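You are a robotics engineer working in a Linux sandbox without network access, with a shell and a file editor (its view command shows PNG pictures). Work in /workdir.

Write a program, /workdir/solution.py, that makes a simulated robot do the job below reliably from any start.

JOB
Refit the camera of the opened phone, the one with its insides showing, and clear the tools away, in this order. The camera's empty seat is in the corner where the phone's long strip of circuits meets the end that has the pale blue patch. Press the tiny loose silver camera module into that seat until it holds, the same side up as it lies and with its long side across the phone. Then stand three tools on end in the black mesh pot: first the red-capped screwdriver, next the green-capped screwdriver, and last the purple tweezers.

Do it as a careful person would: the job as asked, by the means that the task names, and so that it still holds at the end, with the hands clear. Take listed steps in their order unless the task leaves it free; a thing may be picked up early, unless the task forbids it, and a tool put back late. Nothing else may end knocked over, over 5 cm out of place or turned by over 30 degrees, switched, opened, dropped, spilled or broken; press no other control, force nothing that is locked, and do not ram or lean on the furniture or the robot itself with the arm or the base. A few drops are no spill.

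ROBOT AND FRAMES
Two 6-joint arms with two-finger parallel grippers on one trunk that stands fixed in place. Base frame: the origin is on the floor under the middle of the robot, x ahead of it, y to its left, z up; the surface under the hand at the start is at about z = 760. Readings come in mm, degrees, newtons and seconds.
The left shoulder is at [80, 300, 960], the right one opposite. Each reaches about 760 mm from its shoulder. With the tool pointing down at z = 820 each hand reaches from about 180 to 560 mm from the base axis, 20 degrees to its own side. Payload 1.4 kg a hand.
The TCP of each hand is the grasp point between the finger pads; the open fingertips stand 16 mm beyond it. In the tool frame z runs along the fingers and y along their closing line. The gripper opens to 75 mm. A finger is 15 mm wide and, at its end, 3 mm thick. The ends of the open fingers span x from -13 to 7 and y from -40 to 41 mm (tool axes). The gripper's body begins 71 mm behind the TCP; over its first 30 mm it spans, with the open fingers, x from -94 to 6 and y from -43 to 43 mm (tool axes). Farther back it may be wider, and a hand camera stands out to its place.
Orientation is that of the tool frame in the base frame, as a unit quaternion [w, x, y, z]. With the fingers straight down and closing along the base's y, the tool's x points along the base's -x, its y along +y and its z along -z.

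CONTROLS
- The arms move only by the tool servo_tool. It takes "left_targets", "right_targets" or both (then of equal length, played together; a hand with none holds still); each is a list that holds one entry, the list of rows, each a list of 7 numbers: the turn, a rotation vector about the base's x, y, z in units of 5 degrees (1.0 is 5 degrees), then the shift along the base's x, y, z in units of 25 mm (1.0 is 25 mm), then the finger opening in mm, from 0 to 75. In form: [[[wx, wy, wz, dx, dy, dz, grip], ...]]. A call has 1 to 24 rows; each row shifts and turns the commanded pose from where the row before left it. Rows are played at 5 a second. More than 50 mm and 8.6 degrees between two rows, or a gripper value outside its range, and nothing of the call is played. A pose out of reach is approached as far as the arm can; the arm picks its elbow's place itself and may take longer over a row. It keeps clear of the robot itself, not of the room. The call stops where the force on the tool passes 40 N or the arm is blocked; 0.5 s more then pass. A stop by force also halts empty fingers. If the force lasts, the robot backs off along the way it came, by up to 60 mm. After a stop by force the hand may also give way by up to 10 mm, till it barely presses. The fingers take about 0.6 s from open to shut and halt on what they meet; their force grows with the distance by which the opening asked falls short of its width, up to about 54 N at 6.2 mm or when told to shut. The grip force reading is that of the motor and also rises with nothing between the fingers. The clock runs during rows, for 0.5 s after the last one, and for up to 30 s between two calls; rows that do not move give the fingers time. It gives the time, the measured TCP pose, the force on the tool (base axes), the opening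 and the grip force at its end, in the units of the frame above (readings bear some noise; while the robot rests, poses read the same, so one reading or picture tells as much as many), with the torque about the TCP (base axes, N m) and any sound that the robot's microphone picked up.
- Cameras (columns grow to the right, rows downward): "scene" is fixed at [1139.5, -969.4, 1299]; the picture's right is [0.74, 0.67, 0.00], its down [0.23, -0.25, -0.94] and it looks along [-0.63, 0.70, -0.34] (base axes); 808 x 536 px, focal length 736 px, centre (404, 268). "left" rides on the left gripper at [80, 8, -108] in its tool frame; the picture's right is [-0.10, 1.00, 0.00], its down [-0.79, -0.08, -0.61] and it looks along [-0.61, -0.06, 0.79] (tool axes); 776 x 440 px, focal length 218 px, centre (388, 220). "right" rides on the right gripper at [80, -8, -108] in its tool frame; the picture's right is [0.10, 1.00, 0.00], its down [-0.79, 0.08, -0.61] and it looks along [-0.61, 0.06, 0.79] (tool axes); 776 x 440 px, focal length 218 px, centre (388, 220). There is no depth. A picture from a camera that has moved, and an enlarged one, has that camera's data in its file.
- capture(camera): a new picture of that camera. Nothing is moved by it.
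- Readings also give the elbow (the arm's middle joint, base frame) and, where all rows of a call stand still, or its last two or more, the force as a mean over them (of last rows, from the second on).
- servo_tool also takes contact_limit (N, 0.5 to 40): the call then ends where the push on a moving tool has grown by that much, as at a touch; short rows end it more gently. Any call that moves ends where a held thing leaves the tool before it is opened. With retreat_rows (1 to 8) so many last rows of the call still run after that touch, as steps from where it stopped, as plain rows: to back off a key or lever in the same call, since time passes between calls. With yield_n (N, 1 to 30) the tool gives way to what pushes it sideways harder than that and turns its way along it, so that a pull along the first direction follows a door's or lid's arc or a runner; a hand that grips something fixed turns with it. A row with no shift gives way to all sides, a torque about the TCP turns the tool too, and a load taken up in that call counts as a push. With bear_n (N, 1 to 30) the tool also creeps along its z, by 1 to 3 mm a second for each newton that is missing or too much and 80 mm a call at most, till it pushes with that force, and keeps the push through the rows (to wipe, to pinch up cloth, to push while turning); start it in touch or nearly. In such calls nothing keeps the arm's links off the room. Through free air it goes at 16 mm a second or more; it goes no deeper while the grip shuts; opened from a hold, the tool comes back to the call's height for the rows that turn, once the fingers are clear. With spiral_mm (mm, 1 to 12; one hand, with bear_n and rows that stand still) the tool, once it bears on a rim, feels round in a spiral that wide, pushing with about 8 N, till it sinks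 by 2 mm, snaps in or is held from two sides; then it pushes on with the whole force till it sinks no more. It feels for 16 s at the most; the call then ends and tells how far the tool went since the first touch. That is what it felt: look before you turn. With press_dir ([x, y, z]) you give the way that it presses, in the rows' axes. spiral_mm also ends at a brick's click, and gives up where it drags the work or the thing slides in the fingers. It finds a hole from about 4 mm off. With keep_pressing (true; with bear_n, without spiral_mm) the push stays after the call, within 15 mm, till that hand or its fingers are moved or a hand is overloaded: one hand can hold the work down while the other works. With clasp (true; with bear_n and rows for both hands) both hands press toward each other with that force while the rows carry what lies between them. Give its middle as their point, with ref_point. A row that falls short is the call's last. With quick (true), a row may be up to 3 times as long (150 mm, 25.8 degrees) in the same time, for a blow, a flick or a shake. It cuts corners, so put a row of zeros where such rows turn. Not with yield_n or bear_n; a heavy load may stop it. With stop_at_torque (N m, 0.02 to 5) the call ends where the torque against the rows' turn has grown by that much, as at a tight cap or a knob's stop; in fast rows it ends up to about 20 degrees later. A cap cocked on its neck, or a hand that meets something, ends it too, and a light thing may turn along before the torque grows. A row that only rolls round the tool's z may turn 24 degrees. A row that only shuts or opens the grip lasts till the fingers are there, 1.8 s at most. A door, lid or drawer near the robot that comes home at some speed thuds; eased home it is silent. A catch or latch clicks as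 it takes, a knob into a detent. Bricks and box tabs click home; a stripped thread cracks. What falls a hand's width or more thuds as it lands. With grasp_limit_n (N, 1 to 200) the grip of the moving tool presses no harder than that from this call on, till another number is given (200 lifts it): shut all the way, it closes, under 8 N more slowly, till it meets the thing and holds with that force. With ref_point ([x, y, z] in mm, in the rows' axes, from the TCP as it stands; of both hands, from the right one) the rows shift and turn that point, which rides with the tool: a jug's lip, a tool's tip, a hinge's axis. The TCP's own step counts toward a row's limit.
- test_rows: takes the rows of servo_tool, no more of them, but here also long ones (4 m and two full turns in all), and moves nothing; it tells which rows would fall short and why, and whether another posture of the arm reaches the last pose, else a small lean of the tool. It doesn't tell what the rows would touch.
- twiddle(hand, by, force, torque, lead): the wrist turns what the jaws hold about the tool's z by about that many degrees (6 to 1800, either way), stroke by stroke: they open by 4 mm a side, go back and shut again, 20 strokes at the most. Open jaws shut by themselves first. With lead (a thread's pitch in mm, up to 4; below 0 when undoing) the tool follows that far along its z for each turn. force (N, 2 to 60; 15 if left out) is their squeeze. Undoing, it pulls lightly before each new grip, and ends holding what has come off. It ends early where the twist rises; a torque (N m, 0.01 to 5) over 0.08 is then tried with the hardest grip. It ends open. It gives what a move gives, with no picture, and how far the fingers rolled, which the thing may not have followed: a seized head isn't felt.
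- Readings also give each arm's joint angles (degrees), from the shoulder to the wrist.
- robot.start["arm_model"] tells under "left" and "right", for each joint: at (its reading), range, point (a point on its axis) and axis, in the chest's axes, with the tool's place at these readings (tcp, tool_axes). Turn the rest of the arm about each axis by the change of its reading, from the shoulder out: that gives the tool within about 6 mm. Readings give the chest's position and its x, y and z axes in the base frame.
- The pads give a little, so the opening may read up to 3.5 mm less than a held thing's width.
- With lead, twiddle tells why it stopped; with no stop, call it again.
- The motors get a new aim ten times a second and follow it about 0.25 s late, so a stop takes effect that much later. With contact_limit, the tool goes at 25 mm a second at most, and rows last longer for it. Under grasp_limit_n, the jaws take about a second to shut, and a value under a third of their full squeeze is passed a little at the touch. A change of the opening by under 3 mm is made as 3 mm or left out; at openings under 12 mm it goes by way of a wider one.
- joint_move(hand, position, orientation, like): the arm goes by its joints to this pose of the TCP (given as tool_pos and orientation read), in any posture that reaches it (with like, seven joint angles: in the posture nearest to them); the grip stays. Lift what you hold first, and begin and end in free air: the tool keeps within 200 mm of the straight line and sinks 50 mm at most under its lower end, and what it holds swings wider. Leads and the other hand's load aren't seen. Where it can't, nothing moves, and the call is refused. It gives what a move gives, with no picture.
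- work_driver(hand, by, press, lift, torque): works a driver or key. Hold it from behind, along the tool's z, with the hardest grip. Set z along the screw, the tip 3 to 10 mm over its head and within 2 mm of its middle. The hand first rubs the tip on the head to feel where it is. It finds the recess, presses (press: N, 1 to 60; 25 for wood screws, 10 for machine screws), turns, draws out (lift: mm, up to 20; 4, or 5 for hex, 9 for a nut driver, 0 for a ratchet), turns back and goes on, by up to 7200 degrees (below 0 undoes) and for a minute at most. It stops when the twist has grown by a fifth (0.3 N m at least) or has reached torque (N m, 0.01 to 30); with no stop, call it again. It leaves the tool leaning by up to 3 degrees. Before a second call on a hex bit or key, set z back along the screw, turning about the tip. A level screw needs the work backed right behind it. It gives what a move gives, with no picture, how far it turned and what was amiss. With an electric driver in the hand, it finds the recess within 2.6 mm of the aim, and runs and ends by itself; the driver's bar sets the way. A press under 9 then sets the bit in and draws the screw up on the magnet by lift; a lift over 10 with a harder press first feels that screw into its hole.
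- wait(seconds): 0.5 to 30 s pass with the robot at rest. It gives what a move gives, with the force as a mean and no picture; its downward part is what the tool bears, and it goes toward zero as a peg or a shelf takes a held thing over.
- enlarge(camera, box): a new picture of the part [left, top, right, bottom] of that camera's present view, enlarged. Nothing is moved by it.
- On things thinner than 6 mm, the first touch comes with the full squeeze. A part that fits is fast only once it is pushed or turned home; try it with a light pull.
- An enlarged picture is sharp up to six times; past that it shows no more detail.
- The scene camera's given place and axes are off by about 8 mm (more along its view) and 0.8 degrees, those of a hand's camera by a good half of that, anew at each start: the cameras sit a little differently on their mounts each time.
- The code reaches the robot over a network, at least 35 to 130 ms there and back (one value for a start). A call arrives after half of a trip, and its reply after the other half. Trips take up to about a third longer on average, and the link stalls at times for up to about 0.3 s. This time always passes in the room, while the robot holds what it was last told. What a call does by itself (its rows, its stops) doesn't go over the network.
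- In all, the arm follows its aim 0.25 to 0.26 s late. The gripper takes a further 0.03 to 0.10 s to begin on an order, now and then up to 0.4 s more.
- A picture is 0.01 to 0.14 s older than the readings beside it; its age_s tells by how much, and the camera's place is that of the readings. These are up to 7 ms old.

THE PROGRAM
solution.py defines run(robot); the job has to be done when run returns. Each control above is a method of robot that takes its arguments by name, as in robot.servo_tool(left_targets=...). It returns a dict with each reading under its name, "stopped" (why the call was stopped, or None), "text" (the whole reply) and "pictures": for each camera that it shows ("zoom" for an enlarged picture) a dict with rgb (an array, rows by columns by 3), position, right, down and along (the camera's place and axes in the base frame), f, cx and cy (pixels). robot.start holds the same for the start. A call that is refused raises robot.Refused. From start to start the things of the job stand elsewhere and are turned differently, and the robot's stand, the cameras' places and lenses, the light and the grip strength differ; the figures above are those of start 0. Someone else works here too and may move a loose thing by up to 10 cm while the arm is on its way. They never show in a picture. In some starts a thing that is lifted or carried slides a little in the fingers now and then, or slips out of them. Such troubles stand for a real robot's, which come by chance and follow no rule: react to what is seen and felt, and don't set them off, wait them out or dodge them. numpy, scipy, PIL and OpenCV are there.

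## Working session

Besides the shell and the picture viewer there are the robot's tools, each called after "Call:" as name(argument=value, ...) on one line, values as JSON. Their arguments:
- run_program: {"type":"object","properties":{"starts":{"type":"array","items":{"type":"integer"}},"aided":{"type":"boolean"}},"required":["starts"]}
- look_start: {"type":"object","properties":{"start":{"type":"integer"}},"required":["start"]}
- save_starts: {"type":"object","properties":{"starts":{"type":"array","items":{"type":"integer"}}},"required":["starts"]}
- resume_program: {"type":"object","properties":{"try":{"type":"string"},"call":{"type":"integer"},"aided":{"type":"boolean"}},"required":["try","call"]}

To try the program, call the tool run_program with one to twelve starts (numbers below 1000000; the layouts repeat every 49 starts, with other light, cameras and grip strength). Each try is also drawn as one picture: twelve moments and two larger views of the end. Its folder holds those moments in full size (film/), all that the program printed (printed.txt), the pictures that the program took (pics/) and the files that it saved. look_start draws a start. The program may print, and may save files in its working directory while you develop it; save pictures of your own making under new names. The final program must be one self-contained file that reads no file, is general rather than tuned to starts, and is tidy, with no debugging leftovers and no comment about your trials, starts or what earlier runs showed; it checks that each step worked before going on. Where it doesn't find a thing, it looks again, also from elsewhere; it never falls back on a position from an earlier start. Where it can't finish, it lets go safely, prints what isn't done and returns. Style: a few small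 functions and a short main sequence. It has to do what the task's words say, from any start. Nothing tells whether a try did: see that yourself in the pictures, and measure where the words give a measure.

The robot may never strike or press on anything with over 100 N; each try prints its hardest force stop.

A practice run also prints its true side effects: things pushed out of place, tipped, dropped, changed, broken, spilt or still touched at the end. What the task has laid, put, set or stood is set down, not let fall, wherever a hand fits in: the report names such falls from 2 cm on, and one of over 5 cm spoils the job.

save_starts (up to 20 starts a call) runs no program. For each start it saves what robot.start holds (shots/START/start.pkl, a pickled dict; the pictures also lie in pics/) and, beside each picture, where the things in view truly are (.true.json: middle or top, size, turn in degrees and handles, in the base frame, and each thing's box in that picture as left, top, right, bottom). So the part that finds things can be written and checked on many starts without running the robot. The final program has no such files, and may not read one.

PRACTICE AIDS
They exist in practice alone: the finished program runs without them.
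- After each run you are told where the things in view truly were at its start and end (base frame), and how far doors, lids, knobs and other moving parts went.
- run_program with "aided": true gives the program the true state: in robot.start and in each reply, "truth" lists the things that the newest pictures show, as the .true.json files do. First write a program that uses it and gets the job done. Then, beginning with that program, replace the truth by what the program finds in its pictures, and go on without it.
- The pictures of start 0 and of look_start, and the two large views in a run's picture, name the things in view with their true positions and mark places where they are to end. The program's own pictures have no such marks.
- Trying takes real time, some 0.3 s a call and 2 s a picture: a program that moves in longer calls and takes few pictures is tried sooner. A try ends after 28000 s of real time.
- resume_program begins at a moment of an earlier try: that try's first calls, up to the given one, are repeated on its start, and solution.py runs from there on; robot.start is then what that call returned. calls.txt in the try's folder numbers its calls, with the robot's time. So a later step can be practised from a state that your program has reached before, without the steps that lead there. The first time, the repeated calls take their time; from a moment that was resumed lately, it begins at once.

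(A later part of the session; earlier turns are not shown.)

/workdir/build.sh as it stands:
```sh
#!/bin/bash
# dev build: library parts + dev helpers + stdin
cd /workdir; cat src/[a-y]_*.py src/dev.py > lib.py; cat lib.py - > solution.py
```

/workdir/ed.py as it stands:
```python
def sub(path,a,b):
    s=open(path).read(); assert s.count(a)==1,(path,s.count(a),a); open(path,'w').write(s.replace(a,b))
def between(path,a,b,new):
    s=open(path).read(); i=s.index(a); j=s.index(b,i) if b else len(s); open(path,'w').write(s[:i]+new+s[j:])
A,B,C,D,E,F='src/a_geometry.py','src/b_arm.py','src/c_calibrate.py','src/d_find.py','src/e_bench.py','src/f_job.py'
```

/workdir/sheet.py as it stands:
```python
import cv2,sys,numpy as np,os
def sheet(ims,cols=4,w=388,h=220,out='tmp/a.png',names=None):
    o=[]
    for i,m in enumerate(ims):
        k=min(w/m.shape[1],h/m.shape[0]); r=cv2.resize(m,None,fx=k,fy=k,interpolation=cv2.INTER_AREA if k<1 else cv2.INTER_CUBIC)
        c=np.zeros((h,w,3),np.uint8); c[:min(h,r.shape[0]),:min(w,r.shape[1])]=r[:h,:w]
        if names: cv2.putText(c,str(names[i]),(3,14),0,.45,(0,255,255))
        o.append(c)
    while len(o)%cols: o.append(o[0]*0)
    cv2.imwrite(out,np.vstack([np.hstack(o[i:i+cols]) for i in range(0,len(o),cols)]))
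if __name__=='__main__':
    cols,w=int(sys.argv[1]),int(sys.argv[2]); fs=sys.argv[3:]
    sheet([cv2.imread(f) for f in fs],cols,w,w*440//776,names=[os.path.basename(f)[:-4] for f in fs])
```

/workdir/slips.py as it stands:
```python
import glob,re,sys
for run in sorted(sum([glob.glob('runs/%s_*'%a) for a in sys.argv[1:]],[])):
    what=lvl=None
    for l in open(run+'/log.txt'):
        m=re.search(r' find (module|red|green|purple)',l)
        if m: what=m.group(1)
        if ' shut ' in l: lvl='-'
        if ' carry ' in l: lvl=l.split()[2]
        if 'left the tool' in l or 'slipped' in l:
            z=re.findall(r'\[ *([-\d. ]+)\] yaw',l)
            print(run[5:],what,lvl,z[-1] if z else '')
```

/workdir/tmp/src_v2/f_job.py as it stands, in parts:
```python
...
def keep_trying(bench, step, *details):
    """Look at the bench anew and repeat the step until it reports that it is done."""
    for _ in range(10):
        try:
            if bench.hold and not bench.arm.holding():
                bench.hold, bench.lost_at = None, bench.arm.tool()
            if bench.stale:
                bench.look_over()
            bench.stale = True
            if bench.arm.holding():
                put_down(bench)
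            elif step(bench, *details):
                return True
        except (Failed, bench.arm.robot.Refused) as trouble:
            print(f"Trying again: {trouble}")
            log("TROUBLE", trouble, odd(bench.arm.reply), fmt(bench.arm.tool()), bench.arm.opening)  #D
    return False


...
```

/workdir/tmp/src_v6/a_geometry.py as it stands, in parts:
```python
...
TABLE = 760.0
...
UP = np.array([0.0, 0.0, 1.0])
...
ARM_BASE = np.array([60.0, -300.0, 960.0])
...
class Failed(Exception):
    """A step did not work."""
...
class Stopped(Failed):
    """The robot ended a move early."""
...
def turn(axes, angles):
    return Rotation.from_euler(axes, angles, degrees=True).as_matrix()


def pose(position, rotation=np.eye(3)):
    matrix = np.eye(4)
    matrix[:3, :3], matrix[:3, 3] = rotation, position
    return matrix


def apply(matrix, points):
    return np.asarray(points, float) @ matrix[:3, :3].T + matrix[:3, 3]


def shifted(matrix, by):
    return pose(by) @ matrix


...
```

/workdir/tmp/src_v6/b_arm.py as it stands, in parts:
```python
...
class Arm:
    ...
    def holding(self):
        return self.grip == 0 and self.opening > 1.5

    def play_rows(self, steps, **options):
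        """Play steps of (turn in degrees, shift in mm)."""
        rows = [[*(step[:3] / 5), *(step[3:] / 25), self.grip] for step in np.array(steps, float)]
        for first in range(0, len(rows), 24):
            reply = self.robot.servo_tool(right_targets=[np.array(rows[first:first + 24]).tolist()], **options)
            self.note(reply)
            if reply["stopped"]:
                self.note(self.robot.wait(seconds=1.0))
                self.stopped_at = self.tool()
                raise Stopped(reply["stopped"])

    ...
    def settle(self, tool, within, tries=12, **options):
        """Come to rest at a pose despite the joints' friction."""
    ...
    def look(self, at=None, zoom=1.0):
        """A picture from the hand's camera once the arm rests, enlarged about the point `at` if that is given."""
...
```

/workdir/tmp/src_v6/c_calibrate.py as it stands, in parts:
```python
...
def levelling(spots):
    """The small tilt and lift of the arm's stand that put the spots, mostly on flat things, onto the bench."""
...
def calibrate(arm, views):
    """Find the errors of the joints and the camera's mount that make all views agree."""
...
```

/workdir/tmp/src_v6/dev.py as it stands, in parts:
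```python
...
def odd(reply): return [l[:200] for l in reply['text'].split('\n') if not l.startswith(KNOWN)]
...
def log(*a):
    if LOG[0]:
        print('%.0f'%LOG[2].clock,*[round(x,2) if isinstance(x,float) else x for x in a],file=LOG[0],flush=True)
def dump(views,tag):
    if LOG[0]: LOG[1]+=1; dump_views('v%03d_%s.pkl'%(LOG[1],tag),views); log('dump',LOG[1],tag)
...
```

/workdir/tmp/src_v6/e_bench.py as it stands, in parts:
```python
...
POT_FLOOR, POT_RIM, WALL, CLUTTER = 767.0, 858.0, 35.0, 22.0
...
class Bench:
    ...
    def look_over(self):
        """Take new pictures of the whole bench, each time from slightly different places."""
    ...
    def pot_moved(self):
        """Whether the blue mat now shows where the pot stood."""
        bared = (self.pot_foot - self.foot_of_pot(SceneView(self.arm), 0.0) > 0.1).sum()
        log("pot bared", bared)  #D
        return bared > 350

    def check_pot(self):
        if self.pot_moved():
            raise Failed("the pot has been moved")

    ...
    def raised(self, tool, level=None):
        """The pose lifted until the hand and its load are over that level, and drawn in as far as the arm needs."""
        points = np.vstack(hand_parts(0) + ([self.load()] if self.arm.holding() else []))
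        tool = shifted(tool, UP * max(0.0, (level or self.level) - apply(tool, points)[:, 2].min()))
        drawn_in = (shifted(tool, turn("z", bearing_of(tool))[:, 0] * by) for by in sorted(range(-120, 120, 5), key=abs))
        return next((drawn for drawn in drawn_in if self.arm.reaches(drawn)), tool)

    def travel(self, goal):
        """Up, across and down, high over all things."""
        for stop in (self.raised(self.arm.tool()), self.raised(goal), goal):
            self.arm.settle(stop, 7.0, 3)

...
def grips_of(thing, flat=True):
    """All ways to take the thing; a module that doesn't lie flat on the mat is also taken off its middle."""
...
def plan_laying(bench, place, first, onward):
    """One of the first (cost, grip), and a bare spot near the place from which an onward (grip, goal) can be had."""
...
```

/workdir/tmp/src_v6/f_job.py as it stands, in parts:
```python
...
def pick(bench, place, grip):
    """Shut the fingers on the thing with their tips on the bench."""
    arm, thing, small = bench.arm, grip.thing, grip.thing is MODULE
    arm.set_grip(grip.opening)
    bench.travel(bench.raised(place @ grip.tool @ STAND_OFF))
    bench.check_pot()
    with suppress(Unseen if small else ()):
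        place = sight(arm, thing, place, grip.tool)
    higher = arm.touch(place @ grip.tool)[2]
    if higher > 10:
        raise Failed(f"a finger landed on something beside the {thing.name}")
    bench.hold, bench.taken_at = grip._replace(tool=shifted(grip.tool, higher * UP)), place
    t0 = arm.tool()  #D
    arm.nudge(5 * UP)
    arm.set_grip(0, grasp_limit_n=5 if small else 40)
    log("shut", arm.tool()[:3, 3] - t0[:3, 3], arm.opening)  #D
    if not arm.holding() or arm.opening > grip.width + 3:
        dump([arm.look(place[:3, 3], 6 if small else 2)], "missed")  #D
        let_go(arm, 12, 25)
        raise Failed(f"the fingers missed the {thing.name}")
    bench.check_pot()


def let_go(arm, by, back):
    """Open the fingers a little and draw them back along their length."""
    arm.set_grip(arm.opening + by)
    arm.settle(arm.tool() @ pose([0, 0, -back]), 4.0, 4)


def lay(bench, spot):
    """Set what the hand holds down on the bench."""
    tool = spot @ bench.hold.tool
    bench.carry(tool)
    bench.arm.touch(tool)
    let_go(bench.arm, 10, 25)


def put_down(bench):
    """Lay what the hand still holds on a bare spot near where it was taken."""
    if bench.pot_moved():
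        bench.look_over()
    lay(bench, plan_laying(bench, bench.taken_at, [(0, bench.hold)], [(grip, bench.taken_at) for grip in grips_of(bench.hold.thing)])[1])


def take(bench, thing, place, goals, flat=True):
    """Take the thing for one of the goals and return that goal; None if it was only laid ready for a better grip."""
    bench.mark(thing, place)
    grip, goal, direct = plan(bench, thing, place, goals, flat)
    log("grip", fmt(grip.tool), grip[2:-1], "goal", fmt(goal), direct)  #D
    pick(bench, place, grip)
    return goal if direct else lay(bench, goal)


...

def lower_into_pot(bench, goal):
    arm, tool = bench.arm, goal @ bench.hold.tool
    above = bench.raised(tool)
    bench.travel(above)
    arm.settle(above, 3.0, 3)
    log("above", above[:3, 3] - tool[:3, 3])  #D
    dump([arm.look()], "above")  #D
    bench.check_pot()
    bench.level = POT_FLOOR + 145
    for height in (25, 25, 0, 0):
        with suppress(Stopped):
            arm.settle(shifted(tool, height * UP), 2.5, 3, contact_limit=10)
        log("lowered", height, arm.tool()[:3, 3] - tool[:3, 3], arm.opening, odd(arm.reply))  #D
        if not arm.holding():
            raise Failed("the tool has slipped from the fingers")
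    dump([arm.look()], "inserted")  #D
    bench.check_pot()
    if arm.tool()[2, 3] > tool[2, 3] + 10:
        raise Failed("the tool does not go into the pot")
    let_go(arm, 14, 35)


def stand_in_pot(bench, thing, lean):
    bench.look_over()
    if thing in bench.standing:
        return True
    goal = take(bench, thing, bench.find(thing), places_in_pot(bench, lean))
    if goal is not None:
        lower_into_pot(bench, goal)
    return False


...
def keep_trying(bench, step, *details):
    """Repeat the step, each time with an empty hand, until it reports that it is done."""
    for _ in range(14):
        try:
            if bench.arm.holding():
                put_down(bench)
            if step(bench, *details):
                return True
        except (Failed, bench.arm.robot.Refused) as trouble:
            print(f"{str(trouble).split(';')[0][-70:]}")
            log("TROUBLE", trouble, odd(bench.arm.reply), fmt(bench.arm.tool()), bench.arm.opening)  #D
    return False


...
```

View /workdir/tmp/a.png

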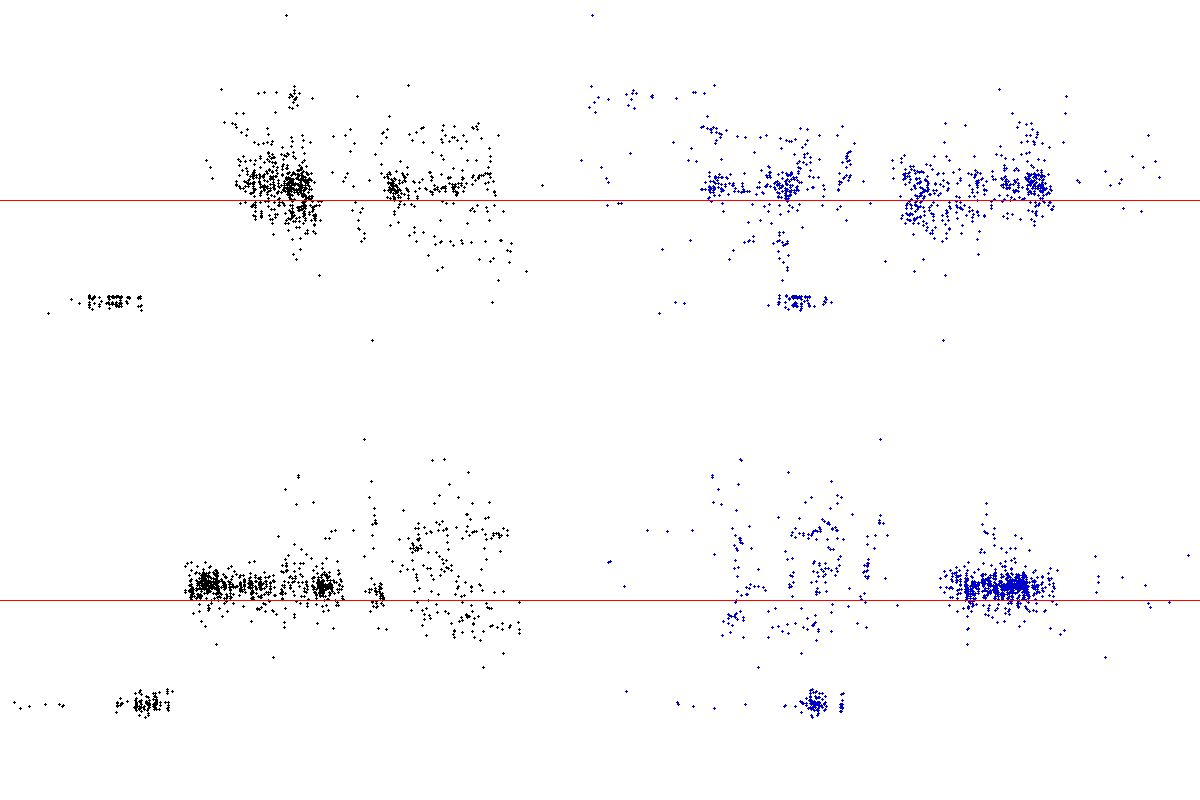

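```bash
cd /workdir && python - <<'E'
from ed import *
between(C,'def levelling(spots):','def calibrate(arm','''def levelling(spots):
    """The small tilt and lift of the arm's stand that put the spots, mostly on flat things, onto the bench."""
    def stand(x):
        return pose(ARM_BASE + x[2] * UP, turn("xy", x[:2])) @ pose(-ARM_BASE)

    def heights(x):
        return apply(stand(x), spots[np.abs(spots[:, 2] - TABLE) < 40])[:, 2] - TABLE - 2.7

    x = np.zeros(3)
    for loss in ("soft_l1", "cauchy"):
        x = least_squares(heights, x, loss=loss, f_scale=2.0).x
    if np.hypot(*x[:2]) > 5 or (np.abs(heights(x)) < 3).sum() < 100:
        raise Failed("the pictures show no level bench")
    return stand(x)


''')
E
./build.sh </dev/null; python stats.py 031 2>&1 | tail -40; python slips.py 031 | tail; grep -h "TROUBLE\|confirm purple" runs/031_start{255,268,260,289,249,284}/log.txt | cut -c1-150
```

```text
248@365 the pot is not to be seen [] [ 354.59 -376.55 934.68]
248@385 the phone is not to be seen [] [ 513.82 -177.4 945.34]
249@444 the purple tweezers is not where it should be [] [ 432.89
255@139 stopped in row 1 (right hand): the held thing left the tool;
255@196 stopped in row 6 (right hand): the held thing left the tool;
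255@558 the purple tweezers is not where it should be [] [ 438.26
260@441 the purple tweezers is not where it should be [] [ 476.99
268@595 the purple tweezers is not where it should be [] [ 466.94
284@248 the camera module has not snapped in [] [ 424.08 -157.29 810.52]
289@124 the fingers missed the camera module [] [ 413.03 -182.53 796.87] yaw
289@659 the purple tweezers is not where it should be [] [ 381.8
-bared       n202 med 0.00 best 0.00 worst 43.00(249@384) 41.00(249@372) 0.00(245@101)
-drop miss   n 11 med 0.45 best 0.27 worst 0.84(268@219) 0.83(290@137) 0.68(289@261)
-in seat x   n 12 med 0.44 best 0.12 worst 2.26(284@210) 1.36(289@266) 0.68(273@203)
-in seat y   n 12 med 0.41 best 0.05 worst 1.37(284@280) 1.14(287@132) 0.67(260@135)
-lowered z   n 66 med 0.74 best 0.10 worst 20.28(267@388) 15.85(267@384) 13.89(290@321)
-off camer   n 64 med 0.86 best 0.23 worst 2.76(287@143) 2.68(273@219) 2.55(268@208)
-off green   n 11 med 1.41 best 0.86 worst 2.74(245@367) 2.33(287@272) 1.98(284@492)
-off purpl   n 24 med 2.24 best 0.19 worst 42.27(260@441) 42.07(268@595) 31.70(249@444)
-off red-c   n 17 med 1.84 best 0.29 worst 4.55(273@273) 4.37(260@196) 4.09(249@264)
-off seat    n 11 med 1.72 best 0.15 worst 2.60(287@117) 2.30(273@193) 2.20(290@124)
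-shut xy     n 66 med 1.28 best 0.08 worst 6.14(289@119) 4.55(267@114) 4.44(287@108)
-shut z      n 66 med 0.03 best -0.55 worst 3.25(289@119) 2.31(245@378) 1.25(289@173)
-snap        n 10 med 10.00 best 3.00 worst 10.00(255@277) 10.00(260@154) 10.00(267@220)
-touch xy    n 97 med 1.29 best 0.17 worst 4.13(289@170) 3.63(284@597) 3.24(289@116)
conf camer   n 64 med 0.97 best 1.00 worst 0.77(268@208) 0.86(255@249) 0.89(249@135)
conf green   n 11 med 0.65 best 0.68 worst 0.64(245@367) 0.64(289@490) 0.65(249@351)
conf purpl   n 24 med 0.85 best 0.92 worst 0.00(255@558) 0.00(260@441) 0.21(289@659)
conf red-c   n 17 med 0.72 best 0.76 worst 0.67(245@208) 0.68(255@321) 0.69(255@378)
conf seat    n 11 med 0.87 best 0.96 worst 0.66(290@124) 0.76(267@189) 0.79(273@193)
find green   n 11 med 0.72 best 0.75 worst 0.68(245@355) 0.70(267@344) 0.71(268@423)
find modul   n 20 med 0.84 best 0.89 worst 0.46(284@274) 0.63(273@163) 0.71(260@89)
find phone   n 21 med 0.71 best 0.79 worst 0.41(248@385) 0.65(284@274) 0.67(260@89)
find pot     n119 med 0.88 best 0.92 worst 0.55(248@116) 0.55(248@160) 0.57(248@202)
find purpl   n 24 med 0.86 best 0.92 worst 0.73(284@575) 0.75(260@356) 0.75(268@516)
find red-c   n 17 med 0.82 best 0.89 worst 0.78(249@252) 0.79(255@308) 0.79(289@321)
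pot gre      n 46 med 1107.00 best 2026.00 worst 54.00(290@356) 613.00(260@356) 710.00(245@451)
pot pur      n 11 med 2910.00 best 5682.00 worst 1354.00(255@652) 1448.00(249@533) 1975.00(245@528)
pot red      n 68 med 1376.00 best 2530.00 worst 376.00(245@335) 501.00(260@340) 541.00(245@528)
touch z      n 97 med -0.27 best 1.62 worst -3.08(273@457) -2.88(289@116) -2.80(289@170)
031_start255 module 0.0 475.53 -132.26  780.97
031_start255 module 0.0 462.17 -111.49  792.4 
139 TROUBLE stopped in row 1 (right hand): the held thing left the tool; the commanded pose is now the measured one [] [ 475.53 -132.26  780.97] yaw -
196 TROUBLE stopped in row 6 (right hand): the held thing left the tool; the commanded pose is now the measured one [] [ 462.17 -111.49  792.4 ] yaw -
558 confirm purple tweezers [ 8.79 10.99  0.  ] yaw -0.0 0.0
558 TROUBLE the purple tweezers is not where it should be [] [ 438.26 -367.85  804.51] yaw -166.3 27.1
591 confirm purple tweezers [-1.1   0.49  0.  ] yaw 0.4 0.86
530 confirm purple tweezers [1.77 2.29 0.  ] yaw -0.5 0.71
595 confirm purple tweezers [13.67 39.79  0.  ] yaw -8.7 0.25
595 TROUBLE the purple tweezers is not where it should be [] [ 466.94 -277.59  804.76] yaw 84.8 27.4
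632 confirm purple tweezers [-1.51 -1.35  0.  ] yaw -0.5 0.82
372 confirm purple tweezers [ 2.23 -0.44  0.  ] yaw 0.4 0.67
441 confirm purple tweezers [  6.59 -41.75   0.  ] yaw 0.0 0.0
441 TROUBLE the purple tweezers is not where it should be [] [ 476.99 -245.46  805.41] yaw 99.3 27.4
479 confirm purple tweezers [-1.63 -1.26  0.  ] yaw 0.2 0.85
547 confirm purple tweezers [-2.13 -1.09  0.  ] yaw -1.8 0.92
124 TROUBLE the fingers missed the camera module [] [ 413.03 -182.53  796.87] yaw -172.6 12.0
585 confirm purple tweezers [0.42 1.15 0.  ] yaw -0.5 0.71
659 confirm purple tweezers [  2.81 -12.47   0.  ] yaw -3.7 0.21
659 TROUBLE the purple tweezers is not where it should be [] [ 381.8  -208.68  811.29] yaw -60.9 27.4
702 confirm purple tweezers [0.01 0.19 0.  ] yaw 0.1 0.91
444 confirm purple tweezers [-31.45  -4.01   0.  ] yaw -1.7 0.91
444 TROUBLE the purple tweezers is not where it should be [] [ 432.89 -367.05  809.94] yaw -176.9 27.0
476 confirm purple tweezers [-0.47  0.49  0.  ] yaw 0.1 0.88
248 TROUBLE the camera module has not snapped in [] [ 424.08 -157.29  810.52] yaw 90.8 0.0
592 confirm purple tweezers [4.47 2.64 0.  ] yaw 0.3 0.69
662 confirm purple tweezers [0.26 0.69 0.  ] yaw -0.1 0.85
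```

```bash
cd /workdir && cat lg.sh; ./lg.sh 031_start267 330 440 | cut -c1-170; echo; ./lg.sh 031_start290 290 440 | cut -c1-170
```

```text
#!/bin/bash
# lg.sh RUN [from to] : compact log
grep -v -e "still moving" -e " plan " -e "in pot.* 0 $" -e "settle" -e "dump.*\(check\|gate\|held\|above\)" runs/$1*/log.txt | sed -e 's/np.float64//g; s/  */ /g; s/stopped in row \([0-9]*\) (right hand): the force on the tool changed[^[]*/CONTACT r\1 /; s/\[.stopped[^]]*\]//; s/-capped screwdriver//; s/; the commanded pose is now the measured one//' | awk -v a=${2:-0} -v b=${3:-99999} '$1>=a && $1<=b' | cut -c1-200
344 dump 28 over
344 find pot [ 582.64 -145.36 766. ] yaw -1.6 0.87
344 in pot red 948 [ 604.25 -122.68 867.38]
344 dump 29 scene
344 foot seen 1.0
344 find green [ 455.39 -310.48 767. ] yaw -173.9 0.7
344 grip [-30. -0. 9.] yaw -0.0 (-30, 0, 9.5, 22) goal [ 591.23 -149.1 841.56] yaw 156.5 True
350 dump 30 scene
350 pot bared 0
354 confirm green [-0.88 -0.83 0. ] yaw 0.7 0.65
354 dump 31 confirm
356 step [ 1.38 -0.31 9.08] [0.8, -0.4, 1.9]
357 step [-1.04 -0.66 4.66] [-2.6, 0.3, 0.1]
358 step [-2.19 -0.63 2.04] [-4.9, 0.5, 0.7]
359 bear 3 tip [ 484.5 -306.61 760.84] w 21.1 [-1.0, -1.5, 3.7] []
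359 touch [-1.25 -0.64 0.84]
362 shut [ 0.3 -0.82 -0.2 ] 6.6
362 dump 32 scene
362 pot bared 0
373 above [ 0. 0. 133.89]
374 dump 34 scene
374 pot bared 0
380 lowered 25 [ 2.12 -0.63 24.33] 6.6 []
380 lowered 25 [ 2.12 -0.63 24.33] 6.6 []
384 lowered 0 [ 6.21 1.29 15.85] 6.6 []
388 lowered 0 [ -8.59 -1.52 -20.28] 6.6 []
389 dump 35 inserted
389 dump 36 scene
389 pot bared 0
417 dump 37 over
417 find pot [ 564.11 -142.67 766. ] yaw 1.4 0.86
417 in pot red 1054 [ 572.17 -109.42 867.76]
417 in pot green 1185 [ 592.33 -167.2 865.27]
417 dump 38 scene
417 foot seen 1.0
437 dump 39 over
437 find pot [ 564.95 -143.21 766. ] yaw -12.5 0.86
437 in pot red 1318 [ 571.61 -112.84 868.89]
437 in pot green 2026 [ 591.53 -167.21 866.43]
437 dump 40 scene
437 foot seen 1.0
437 find purple tweezers [ 569.14 -313.08 765. ] yaw 39.8 0.81
437 grip [20.29 0. 12.4 ] yaw 180.0 (22, 20, 15, 27) goal [ 490. -225. 765.] yaw -60.2 False

292 step [ 1.26 -0.09 8.83] [2.3, -0.2, -0.5]
293 step [ 2.07 -0.02 7.97] [3.5, 0.2, 1.1]
294 step [-0.04 -0.03 5.75] [1.1, 0.6, 0.6]
295 step [-1.01 -0.16 3.15] [4.6, 0.5, 0.5]
295 step [-1.61 -0.17 1.57] [-8.4, -0.5, 2.8]
297 bear 3 tip [ 452.77 -302.32 761.01] w 20.7 [-6.2, -1.2, 4.9] []
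297 touch [-1.52 -0.18 1.01]
300 shut [ 0.42 -0.04 0.28] 6.8
300 dump 27 scene
300 pot bared 0
311 above [ 0. 0. 133.89]
312 dump 29 scene
312 pot bared 0
317 lowered 25 [ 1.55 0.66 25.51] 6.8 []
317 lowered 25 [ 1.55 0.66 25.51] 6.8 []
321 lowered 0 [ 5.17 2.69 13.89] 6.8 []
325 lowered 0 [ 7.51 4.3 10.96] 6.8 []
328 dump 30 inserted
328 dump 31 scene
328 pot bared 0
356 dump 32 over
356 find pot [ 613.18 -110.6 766. ] yaw 33.2 0.88
356 in pot red 1219 [627.77 -79.42 864.68]
356 in pot green 54 [ 652.18 -107.6 859. ]
356 dump 33 scene
356 foot seen 0.92
378 dump 34 over
378 find pot [ 612.73 -110.01 766. ] yaw 1.4 0.89
378 in pot red 1245 [630.15 -74.99 862.06]
378 in pot green 734 [ 648.46 -115.35 862.35]
378 dump 35 scene
378 foot seen 0.92
378 find purple tweezers [ 538.61 -309.76 765. ] yaw 38.8 0.8
378 grip [21.19 0. 12.1 ] yaw 180.0 (22, 10, 15, 27) goal [ 475. -240. 765.] yaw 78.8 False
390 dump 36 scene
390 pot bared 0
394 confirm purple tweezers [2.24 0.52 0. ] yaw 0.3 0.69
394 dump 37 confirm
397 step [0.22 0.84 5.75] [10.4, 0.1, -0.5]
398 step [-0.9 1.02 2.99] [4.0, -1.6, 0.4]
399 step [-0.45 0.78 4.22] [-5.9, -0.4, 0.6]
399 step [0.76 0.82 2.39] [-8.3, -0.3, 0.1]
401 bear 3 tip [ 561.53 -291.85 761.74] w 26.9 [-0.8, -0.9, 4.9] []
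401 touch [2.97 0.92 0.4 ]
404 shut [0.33 0.51 0.12] 7.5
404 dump 38 scene
404 pot bared 0
404 carry 61.61 [ 479.12 -219.21 777.5 ] yaw -101.2 lifts [10. 10. 10. 10. 10. -0. -0. -0. -0. -0. -0. -0. -0.]
415 step [ 0.9 -0.12 10.13] [-4.6, -0.5, 1.4]
416 step [-0.99 -0.55 6. ] [-3.4, -1.3, 0.1]
417 step [-1.39 -0.48 3.91] [-4.3, -1.7, 0.8]
418 step [-0.78 -0.34 1.36] [-5.5, -1.9, 2.1]
419 bear 3 tip [ 478.97 -216.7 762.41] w 7.5 [-4.1, -1.1, 5.3] []
419 touch [-0.52 -0.28 0.67]
```

```bash
cd /workdir && cat show.py | head -30; python show.py 2 700 031_start267:35,33 031_start290:30,28
```

```text
import sys,glob,pickle,os,cv2
from sheet import sheet
# python show.py COLS W RUN:n1,n2.k,tag ...   (dump numbers, optional .index)
cols,w=int(sys.argv[1]),int(sys.argv[2]); ims=[];names=[]
for arg in sys.argv[3:]:
  r,_,ns=arg.partition(':'); run=glob.glob('runs/%s*'%r)[0]
  for a in ns.split(','):
    n,_,k=a.partition('.')
    fs=glob.glob('%s/v%03d_*.pkl'%(run,int(n))) if n.isdigit() else sorted(glob.glob('%s/v*_%s.pkl'%(run,n)))
    for f in fs:
        V=pickle.load(open(f,'rb'))['views']
        for i,v in enumerate(V):
            if k=='' or int(k)==i: ims.append(v['rgb'][...,::-1].copy()); names.append(run.split('start')[-1]+' '+os.path.basename(f)[:-4])
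sheet(ims,cols,w,w*440//776,names=names)
```

View /workdir/tmp/a.png

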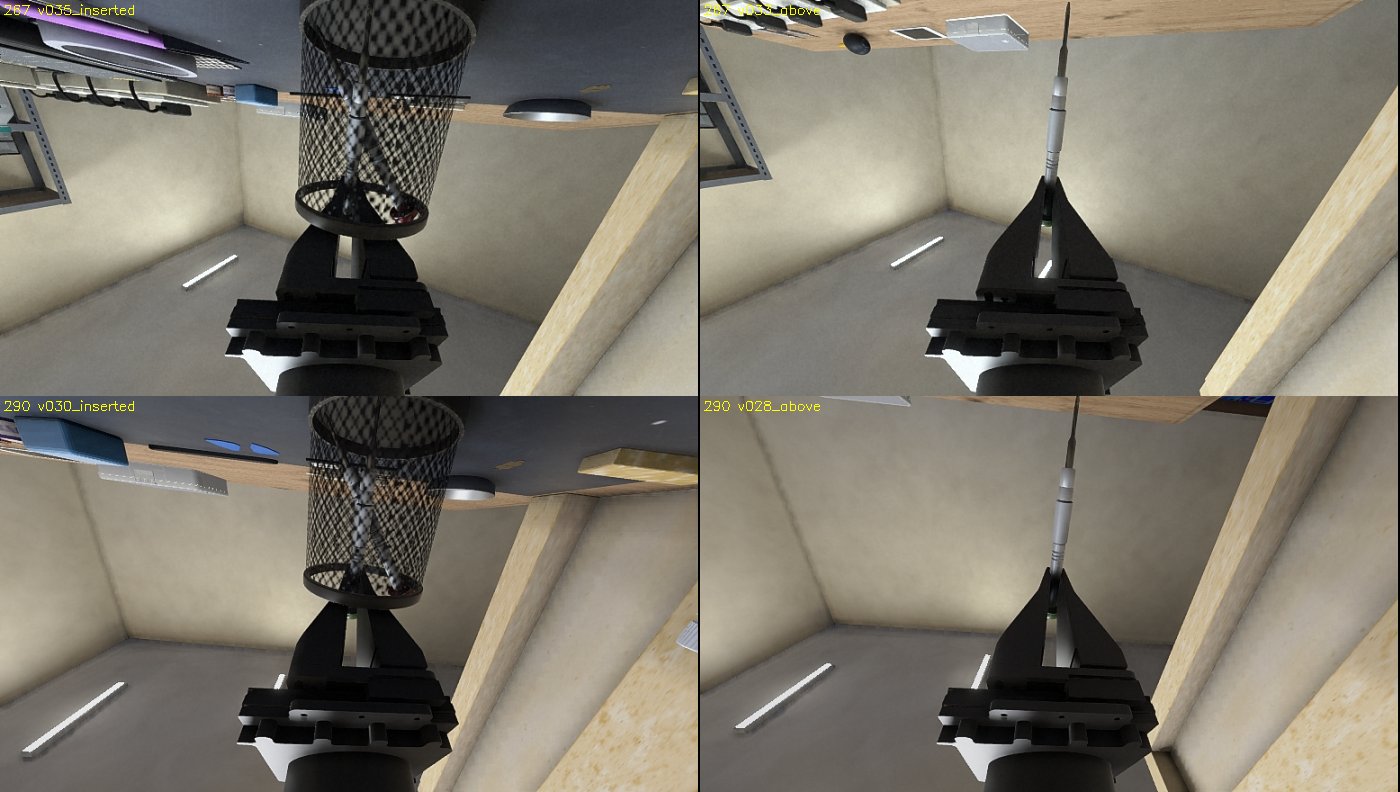

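```bash
cd /workdir && python - <<'E'
from ed import *
between(F,'def lower_into_pot(bench, goal):','def stand_in_pot','''def lower_into_pot(bench, goal):
    """Let the held tool down into the pot, a little to the side where it catches on something, and let go."""
    arm, tool = bench.arm, goal @ bench.hold.tool
    bench.travel(bench.raised(tool))
    arm.settle(bench.raised(tool), 3.0, 3)
    bench.check_pot()
    bench.level = POT_FLOOR + 145
    for aside in (0, 6, -6):
        with suppress(Stopped):
            for height in (25, 0):
                arm.settle(shifted(tool, height * UP + aside * tool[:3, 1]), 2.5, 2, contact_limit=10)
                log("lowered", height, arm.tool()[:3, 3] - tool[:3, 3], arm.opening, odd(arm.reply))  #D
        log("inserted", aside, arm.tool()[:3, 3] - tool[:3, 3], arm.opening, odd(arm.reply))  #D
        if not arm.holding():
            raise Failed("the tool has slipped from the fingers")
        bench.check_pot()
        if arm.tool()[2, 3] < tool[2, 3] + 8:
            return let_go(arm, 14, 35)
    raise Failed("the tool does not go into the pot")


''')
between(F,'def put_down(bench):','def take(','''def put_down(bench):
    """Lay what the hand still holds on a bare spot near where it was taken, or else back in its place."""
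    if bench.pot_moved():
        bench.look_over()
    spot = bench.taken_at
    with suppress(Failed):
        _, spot = plan_laying(bench, spot, [(0, bench.hold)], [(grip, spot) for grip in grips_of(bench.hold.thing)])
    lay(bench, spot)


''')
sub(F,'''        dump([arm.look(place[:3, 3], 6 if small else 2)], "missed")  #D
''','')
sub(B,'''raise Stopped(reply["stopped"])''','''raise Stopped(reply["stopped"].split(";")[0])''')
sub(F,'''print(f"{str(trouble).split(';')[0][-70:]}")''','''print(f"Trying again: {trouble}")''')
E
grep -h "lowered" runs/02[56]*/log.txt runs/031*/log.txt | awk '{print $3, ($0 ~ /stopped/)}' | sort | uniq -c; grep -h -A0 "lowered 0" runs/02[2-6]*/log.txt runs/031*/log.txt | tr -d '[]' | awk '{z=$6; if (z>4||z<-4) print}' | cut -c1-150; grep -n "arm.look.*#D\|#D" src/*.py | grep -v "log(" 
```

```text
    198 0 0
    198 25 0
--
--
--
--
--
--
--
--
--
--
--
--
--
--
--
--
--
--
--
--
--
--
--
--
--
--
--
--
--
--
--
--
--
--
--
--
--
--
--
--
--
--
--
--
--
--
--
--
--
--
--
--
--
--
--
--
--
--
429 lowered 0 -0.44 -0.81  4.15 7.0 
429 lowered 0 -0.44 -0.81  4.15 7.0 
--
--
--
--
--
--
--
--
--
--
--
--
--
654 lowered 0 1.63 0.43 4.9  13.6 
--
--
--
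--
--
--
--
--
--
--
--
--
--
--
--
--
--
--
--
--
--
--
--
--
--
--
--
--
--
--
--
--
--
--
--
384 lowered 0  6.21  1.29 15.85 6.6 
388 lowered 0  -8.59  -1.52 -20.28 6.6 
--
--
--
--
--
--
--
--
--
--
696 lowered 0 1.1  0.04 4.94 13.1 
696 lowered 0 1.1  0.04 4.94 13.1 
--
--
--
--
--
--
--
--
321 lowered 0  5.17  2.69 13.89 6.8 
325 lowered 0  7.51  4.3  10.96 6.8 
--
src/b_arm.py:90:        self.clock, self.reply = reply["clock"], reply  #D
src/d_find.py:127:    dump([view], "confirm")  #D
src/e_bench.py:62:        dump(self.views, "over")  #D
src/e_bench.py:76:        dump([scene], "scene")  #D
src/f_job.py:23:    t0 = arm.tool()  #D
src/f_job.py:79:            dump([view], "seek")  #D
src/f_job.py:206:    dump(views, "survey")  #D
```

```bash
cd /workdir && cat > final.sh <<'E'
#!/bin/bash
# final build: the parts without their #D lines
cd /workdir; cat src/[a-y]_*.py | grep -v '#D$' > solution.py
E
chmod +x final.sh; ./final.sh; wc solution.py; awk 'length>120 {print FILENAME":"FNR": "length}' solution.py | wc -l; for f in src/[a-f]_*.py; do awk 'length>120 && !/#D$/ {print FILENAME":"FNR":"$0}' $f; done; python -m pyflakes solution.py 2>&1 | head; python -m pycodestyle --version
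```

```text
 1029  6452 50362 solution.py
27
src/a_geometry.py:85:    lift = np.pi / 2 - np.arctan2(height, reach) - np.arctan2(FOREARM * np.sin(bend), UPPER_ARM + FOREARM * np.cos(bend))
src/b_arm.py:31:        self.lens = np.array([[picture["f"], 0, picture["cx"] - 0.5], [0, picture["f"], picture["cy"] - 0.5], [0, 0, 1]])
src/b_arm.py:169:        """Come down on a surface at about the height of the pose, in steps so as not to drift aside; returns the miss."""
src/d_find.py:57:SEAT = Thing("seat", 1, (10.4, 7.2), (lightness,), [(-20, 20, -20, 20, 0, FLOOR), (-8.8, 8.8, -6.15, 6.15, 0, BOARD)], 180)
src/d_find.py:59:    (-8, 8, -5, 5, 0.8, (140, 138, 135)), (-6.7, -1.3, -2.7, 2.7, 2.7, (30, 30, 32)), (1.3, 6.7, -2.7, 2.7, 2.7, (30, 30, 32))], 180, 0.56)
src/d_find.py:61:POT = Thing("pot", 6, (50, 50), (warmth,), [(-40, 40, -40, 40, 40, (45, 44, 41)), (-36, 36, -36, 36, 36, (60, 59, 55))], 1, 0.72)
src/d_find.py:65:    (0, 42, -5.5, -3, 0, BOARD), (0, 42, 3, 5.5, 0, BOARD), (40, 60, -3, 3, 0, BOARD), (-64, -50, -3.3, 3.3, 3.3, PURPLE),
src/d_find.py:110:        return -np.prod([likeness(cue(seen, step), template) for cue, template in zip(thing.cues, templates)]) ** (1 / len(templates))
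src/d_find.py:113:                    options=dict(initial_simplex=2 * step * np.r_[np.zeros((1, 3)), np.eye(3)], xatol=step / 10, fatol=1e-3))
src/e_bench.py:9:COLOURS = {RED: [(1.7, -1.7, 0), (1.4, 0, -1.4)], GREEN: [(-9, 9, 0), (0, 2.5, -2.5)], TWEEZERS: [(3.5, -3.5, 0), (0, -4.5, 4.5)]}
src/e_bench.py:26:    light, red, warm = (cue - np.nanmedian(cue[40:-40, 50:-50]) for cue in (lightness(seen, 2), redness(seen, 2), warmth(seen, 2)))
src/e_bench.py:99:        cells = np.round((points[..., :2] - bench_grid(2.0, 2.0)[0, 0, :2]) / 2).astype(int).clip(0, np.array(heights.shape) - 1)
src/e_bench.py:107:        return min(gap(tool, opening, POT_WALL + [*self.pot[:2, 3], 0]), bulk[:, 2].min() - TABLE - 16, WALL - bulk[:, 1].max())
src/e_bench.py:112:        return apply(np.linalg.inv(self.hold.tool), level_grid(-thing.height * UP, np.subtract(thing.half, 4), 8.0)).reshape(-1, 3)
src/e_bench.py:118:        drawn_in = (shifted(tool, turn("z", bearing_of(tool))[:, 0] * by) for by in sorted(range(-120, 120, 5), key=abs))
src/e_bench.py:130:        curves = (1 - share) * (start[:3, 3] + 3 * share * (1 - share) * bends[0]) + share * (goal[:3, 3] + 3 * share * (1 - share) * bends[1])
src/e_bench.py:131:        costs = (np.linalg.norm(np.diff(curves, axis=1), axis=2) * (1 + 3 * np.sqrt(self.height_at(curves[:, 1:], 10)))).sum(1)
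src/e_bench.py:138:        """By how much each pose of the route must rise for the hand and its load to clear all things; may be infinite."""
src/e_bench.py:177:        holds = [(along, spin, 16 if spin % 180 else 10) for along in ((0,) if flat else (0, -6, 6)) for spin in (0, 90, 180, 270)]
src/e_bench.py:184:        tool = pose(turn("z", spin % 180) @ [along, 0, lift - thing.height], pointing(spin, pitch)) @ pose([-low_corner, 0, -16])
src/e_bench.py:201:    """The cost of taking the thing there, which grows where the fingers may land on something higher than it lies on."""
src/e_bench.py:220:    costs = [np.linalg.norm(spot[:3] - place[:3], axis=0) @ [1, 0, 0, 0.05] + max(0.0, edge + 110 - spot[0, 3]) / 5 for spot in spots]
src/e_bench.py:236:        later = far + min(hand_cost(bench, spot, grip) + grip.cost + turning_cost(grip, spot, goal) for grip, goal in onward)
src/e_bench.py:238:            choice = cheapest(bench, [(cost + hand_cost(bench, spot, grip) + later, grip, spot) for cost, grip in first])
src/e_bench.py:251:    ends = [cheapest(bench, [(cost + hand_cost(bench, goal, grip, way_in) + turning_cost(grip, place, goal), grip, goal) for cost, goal in goals])
src/f_job.py:103:    """Line the module up with the seat, both seen in one picture, let it go just over the phone's rim and return the seat."""
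src/f_job.py:233:    todo += [(f"stand the {tool.name} in the pot", stand_in_pot, tool, lean) for tool, lean in ((RED, 40), (GREEN, -40), (TWEEZERS, 0))]
python3.13: No module named pyflakes
python3.13: No module named pycodestyle
```

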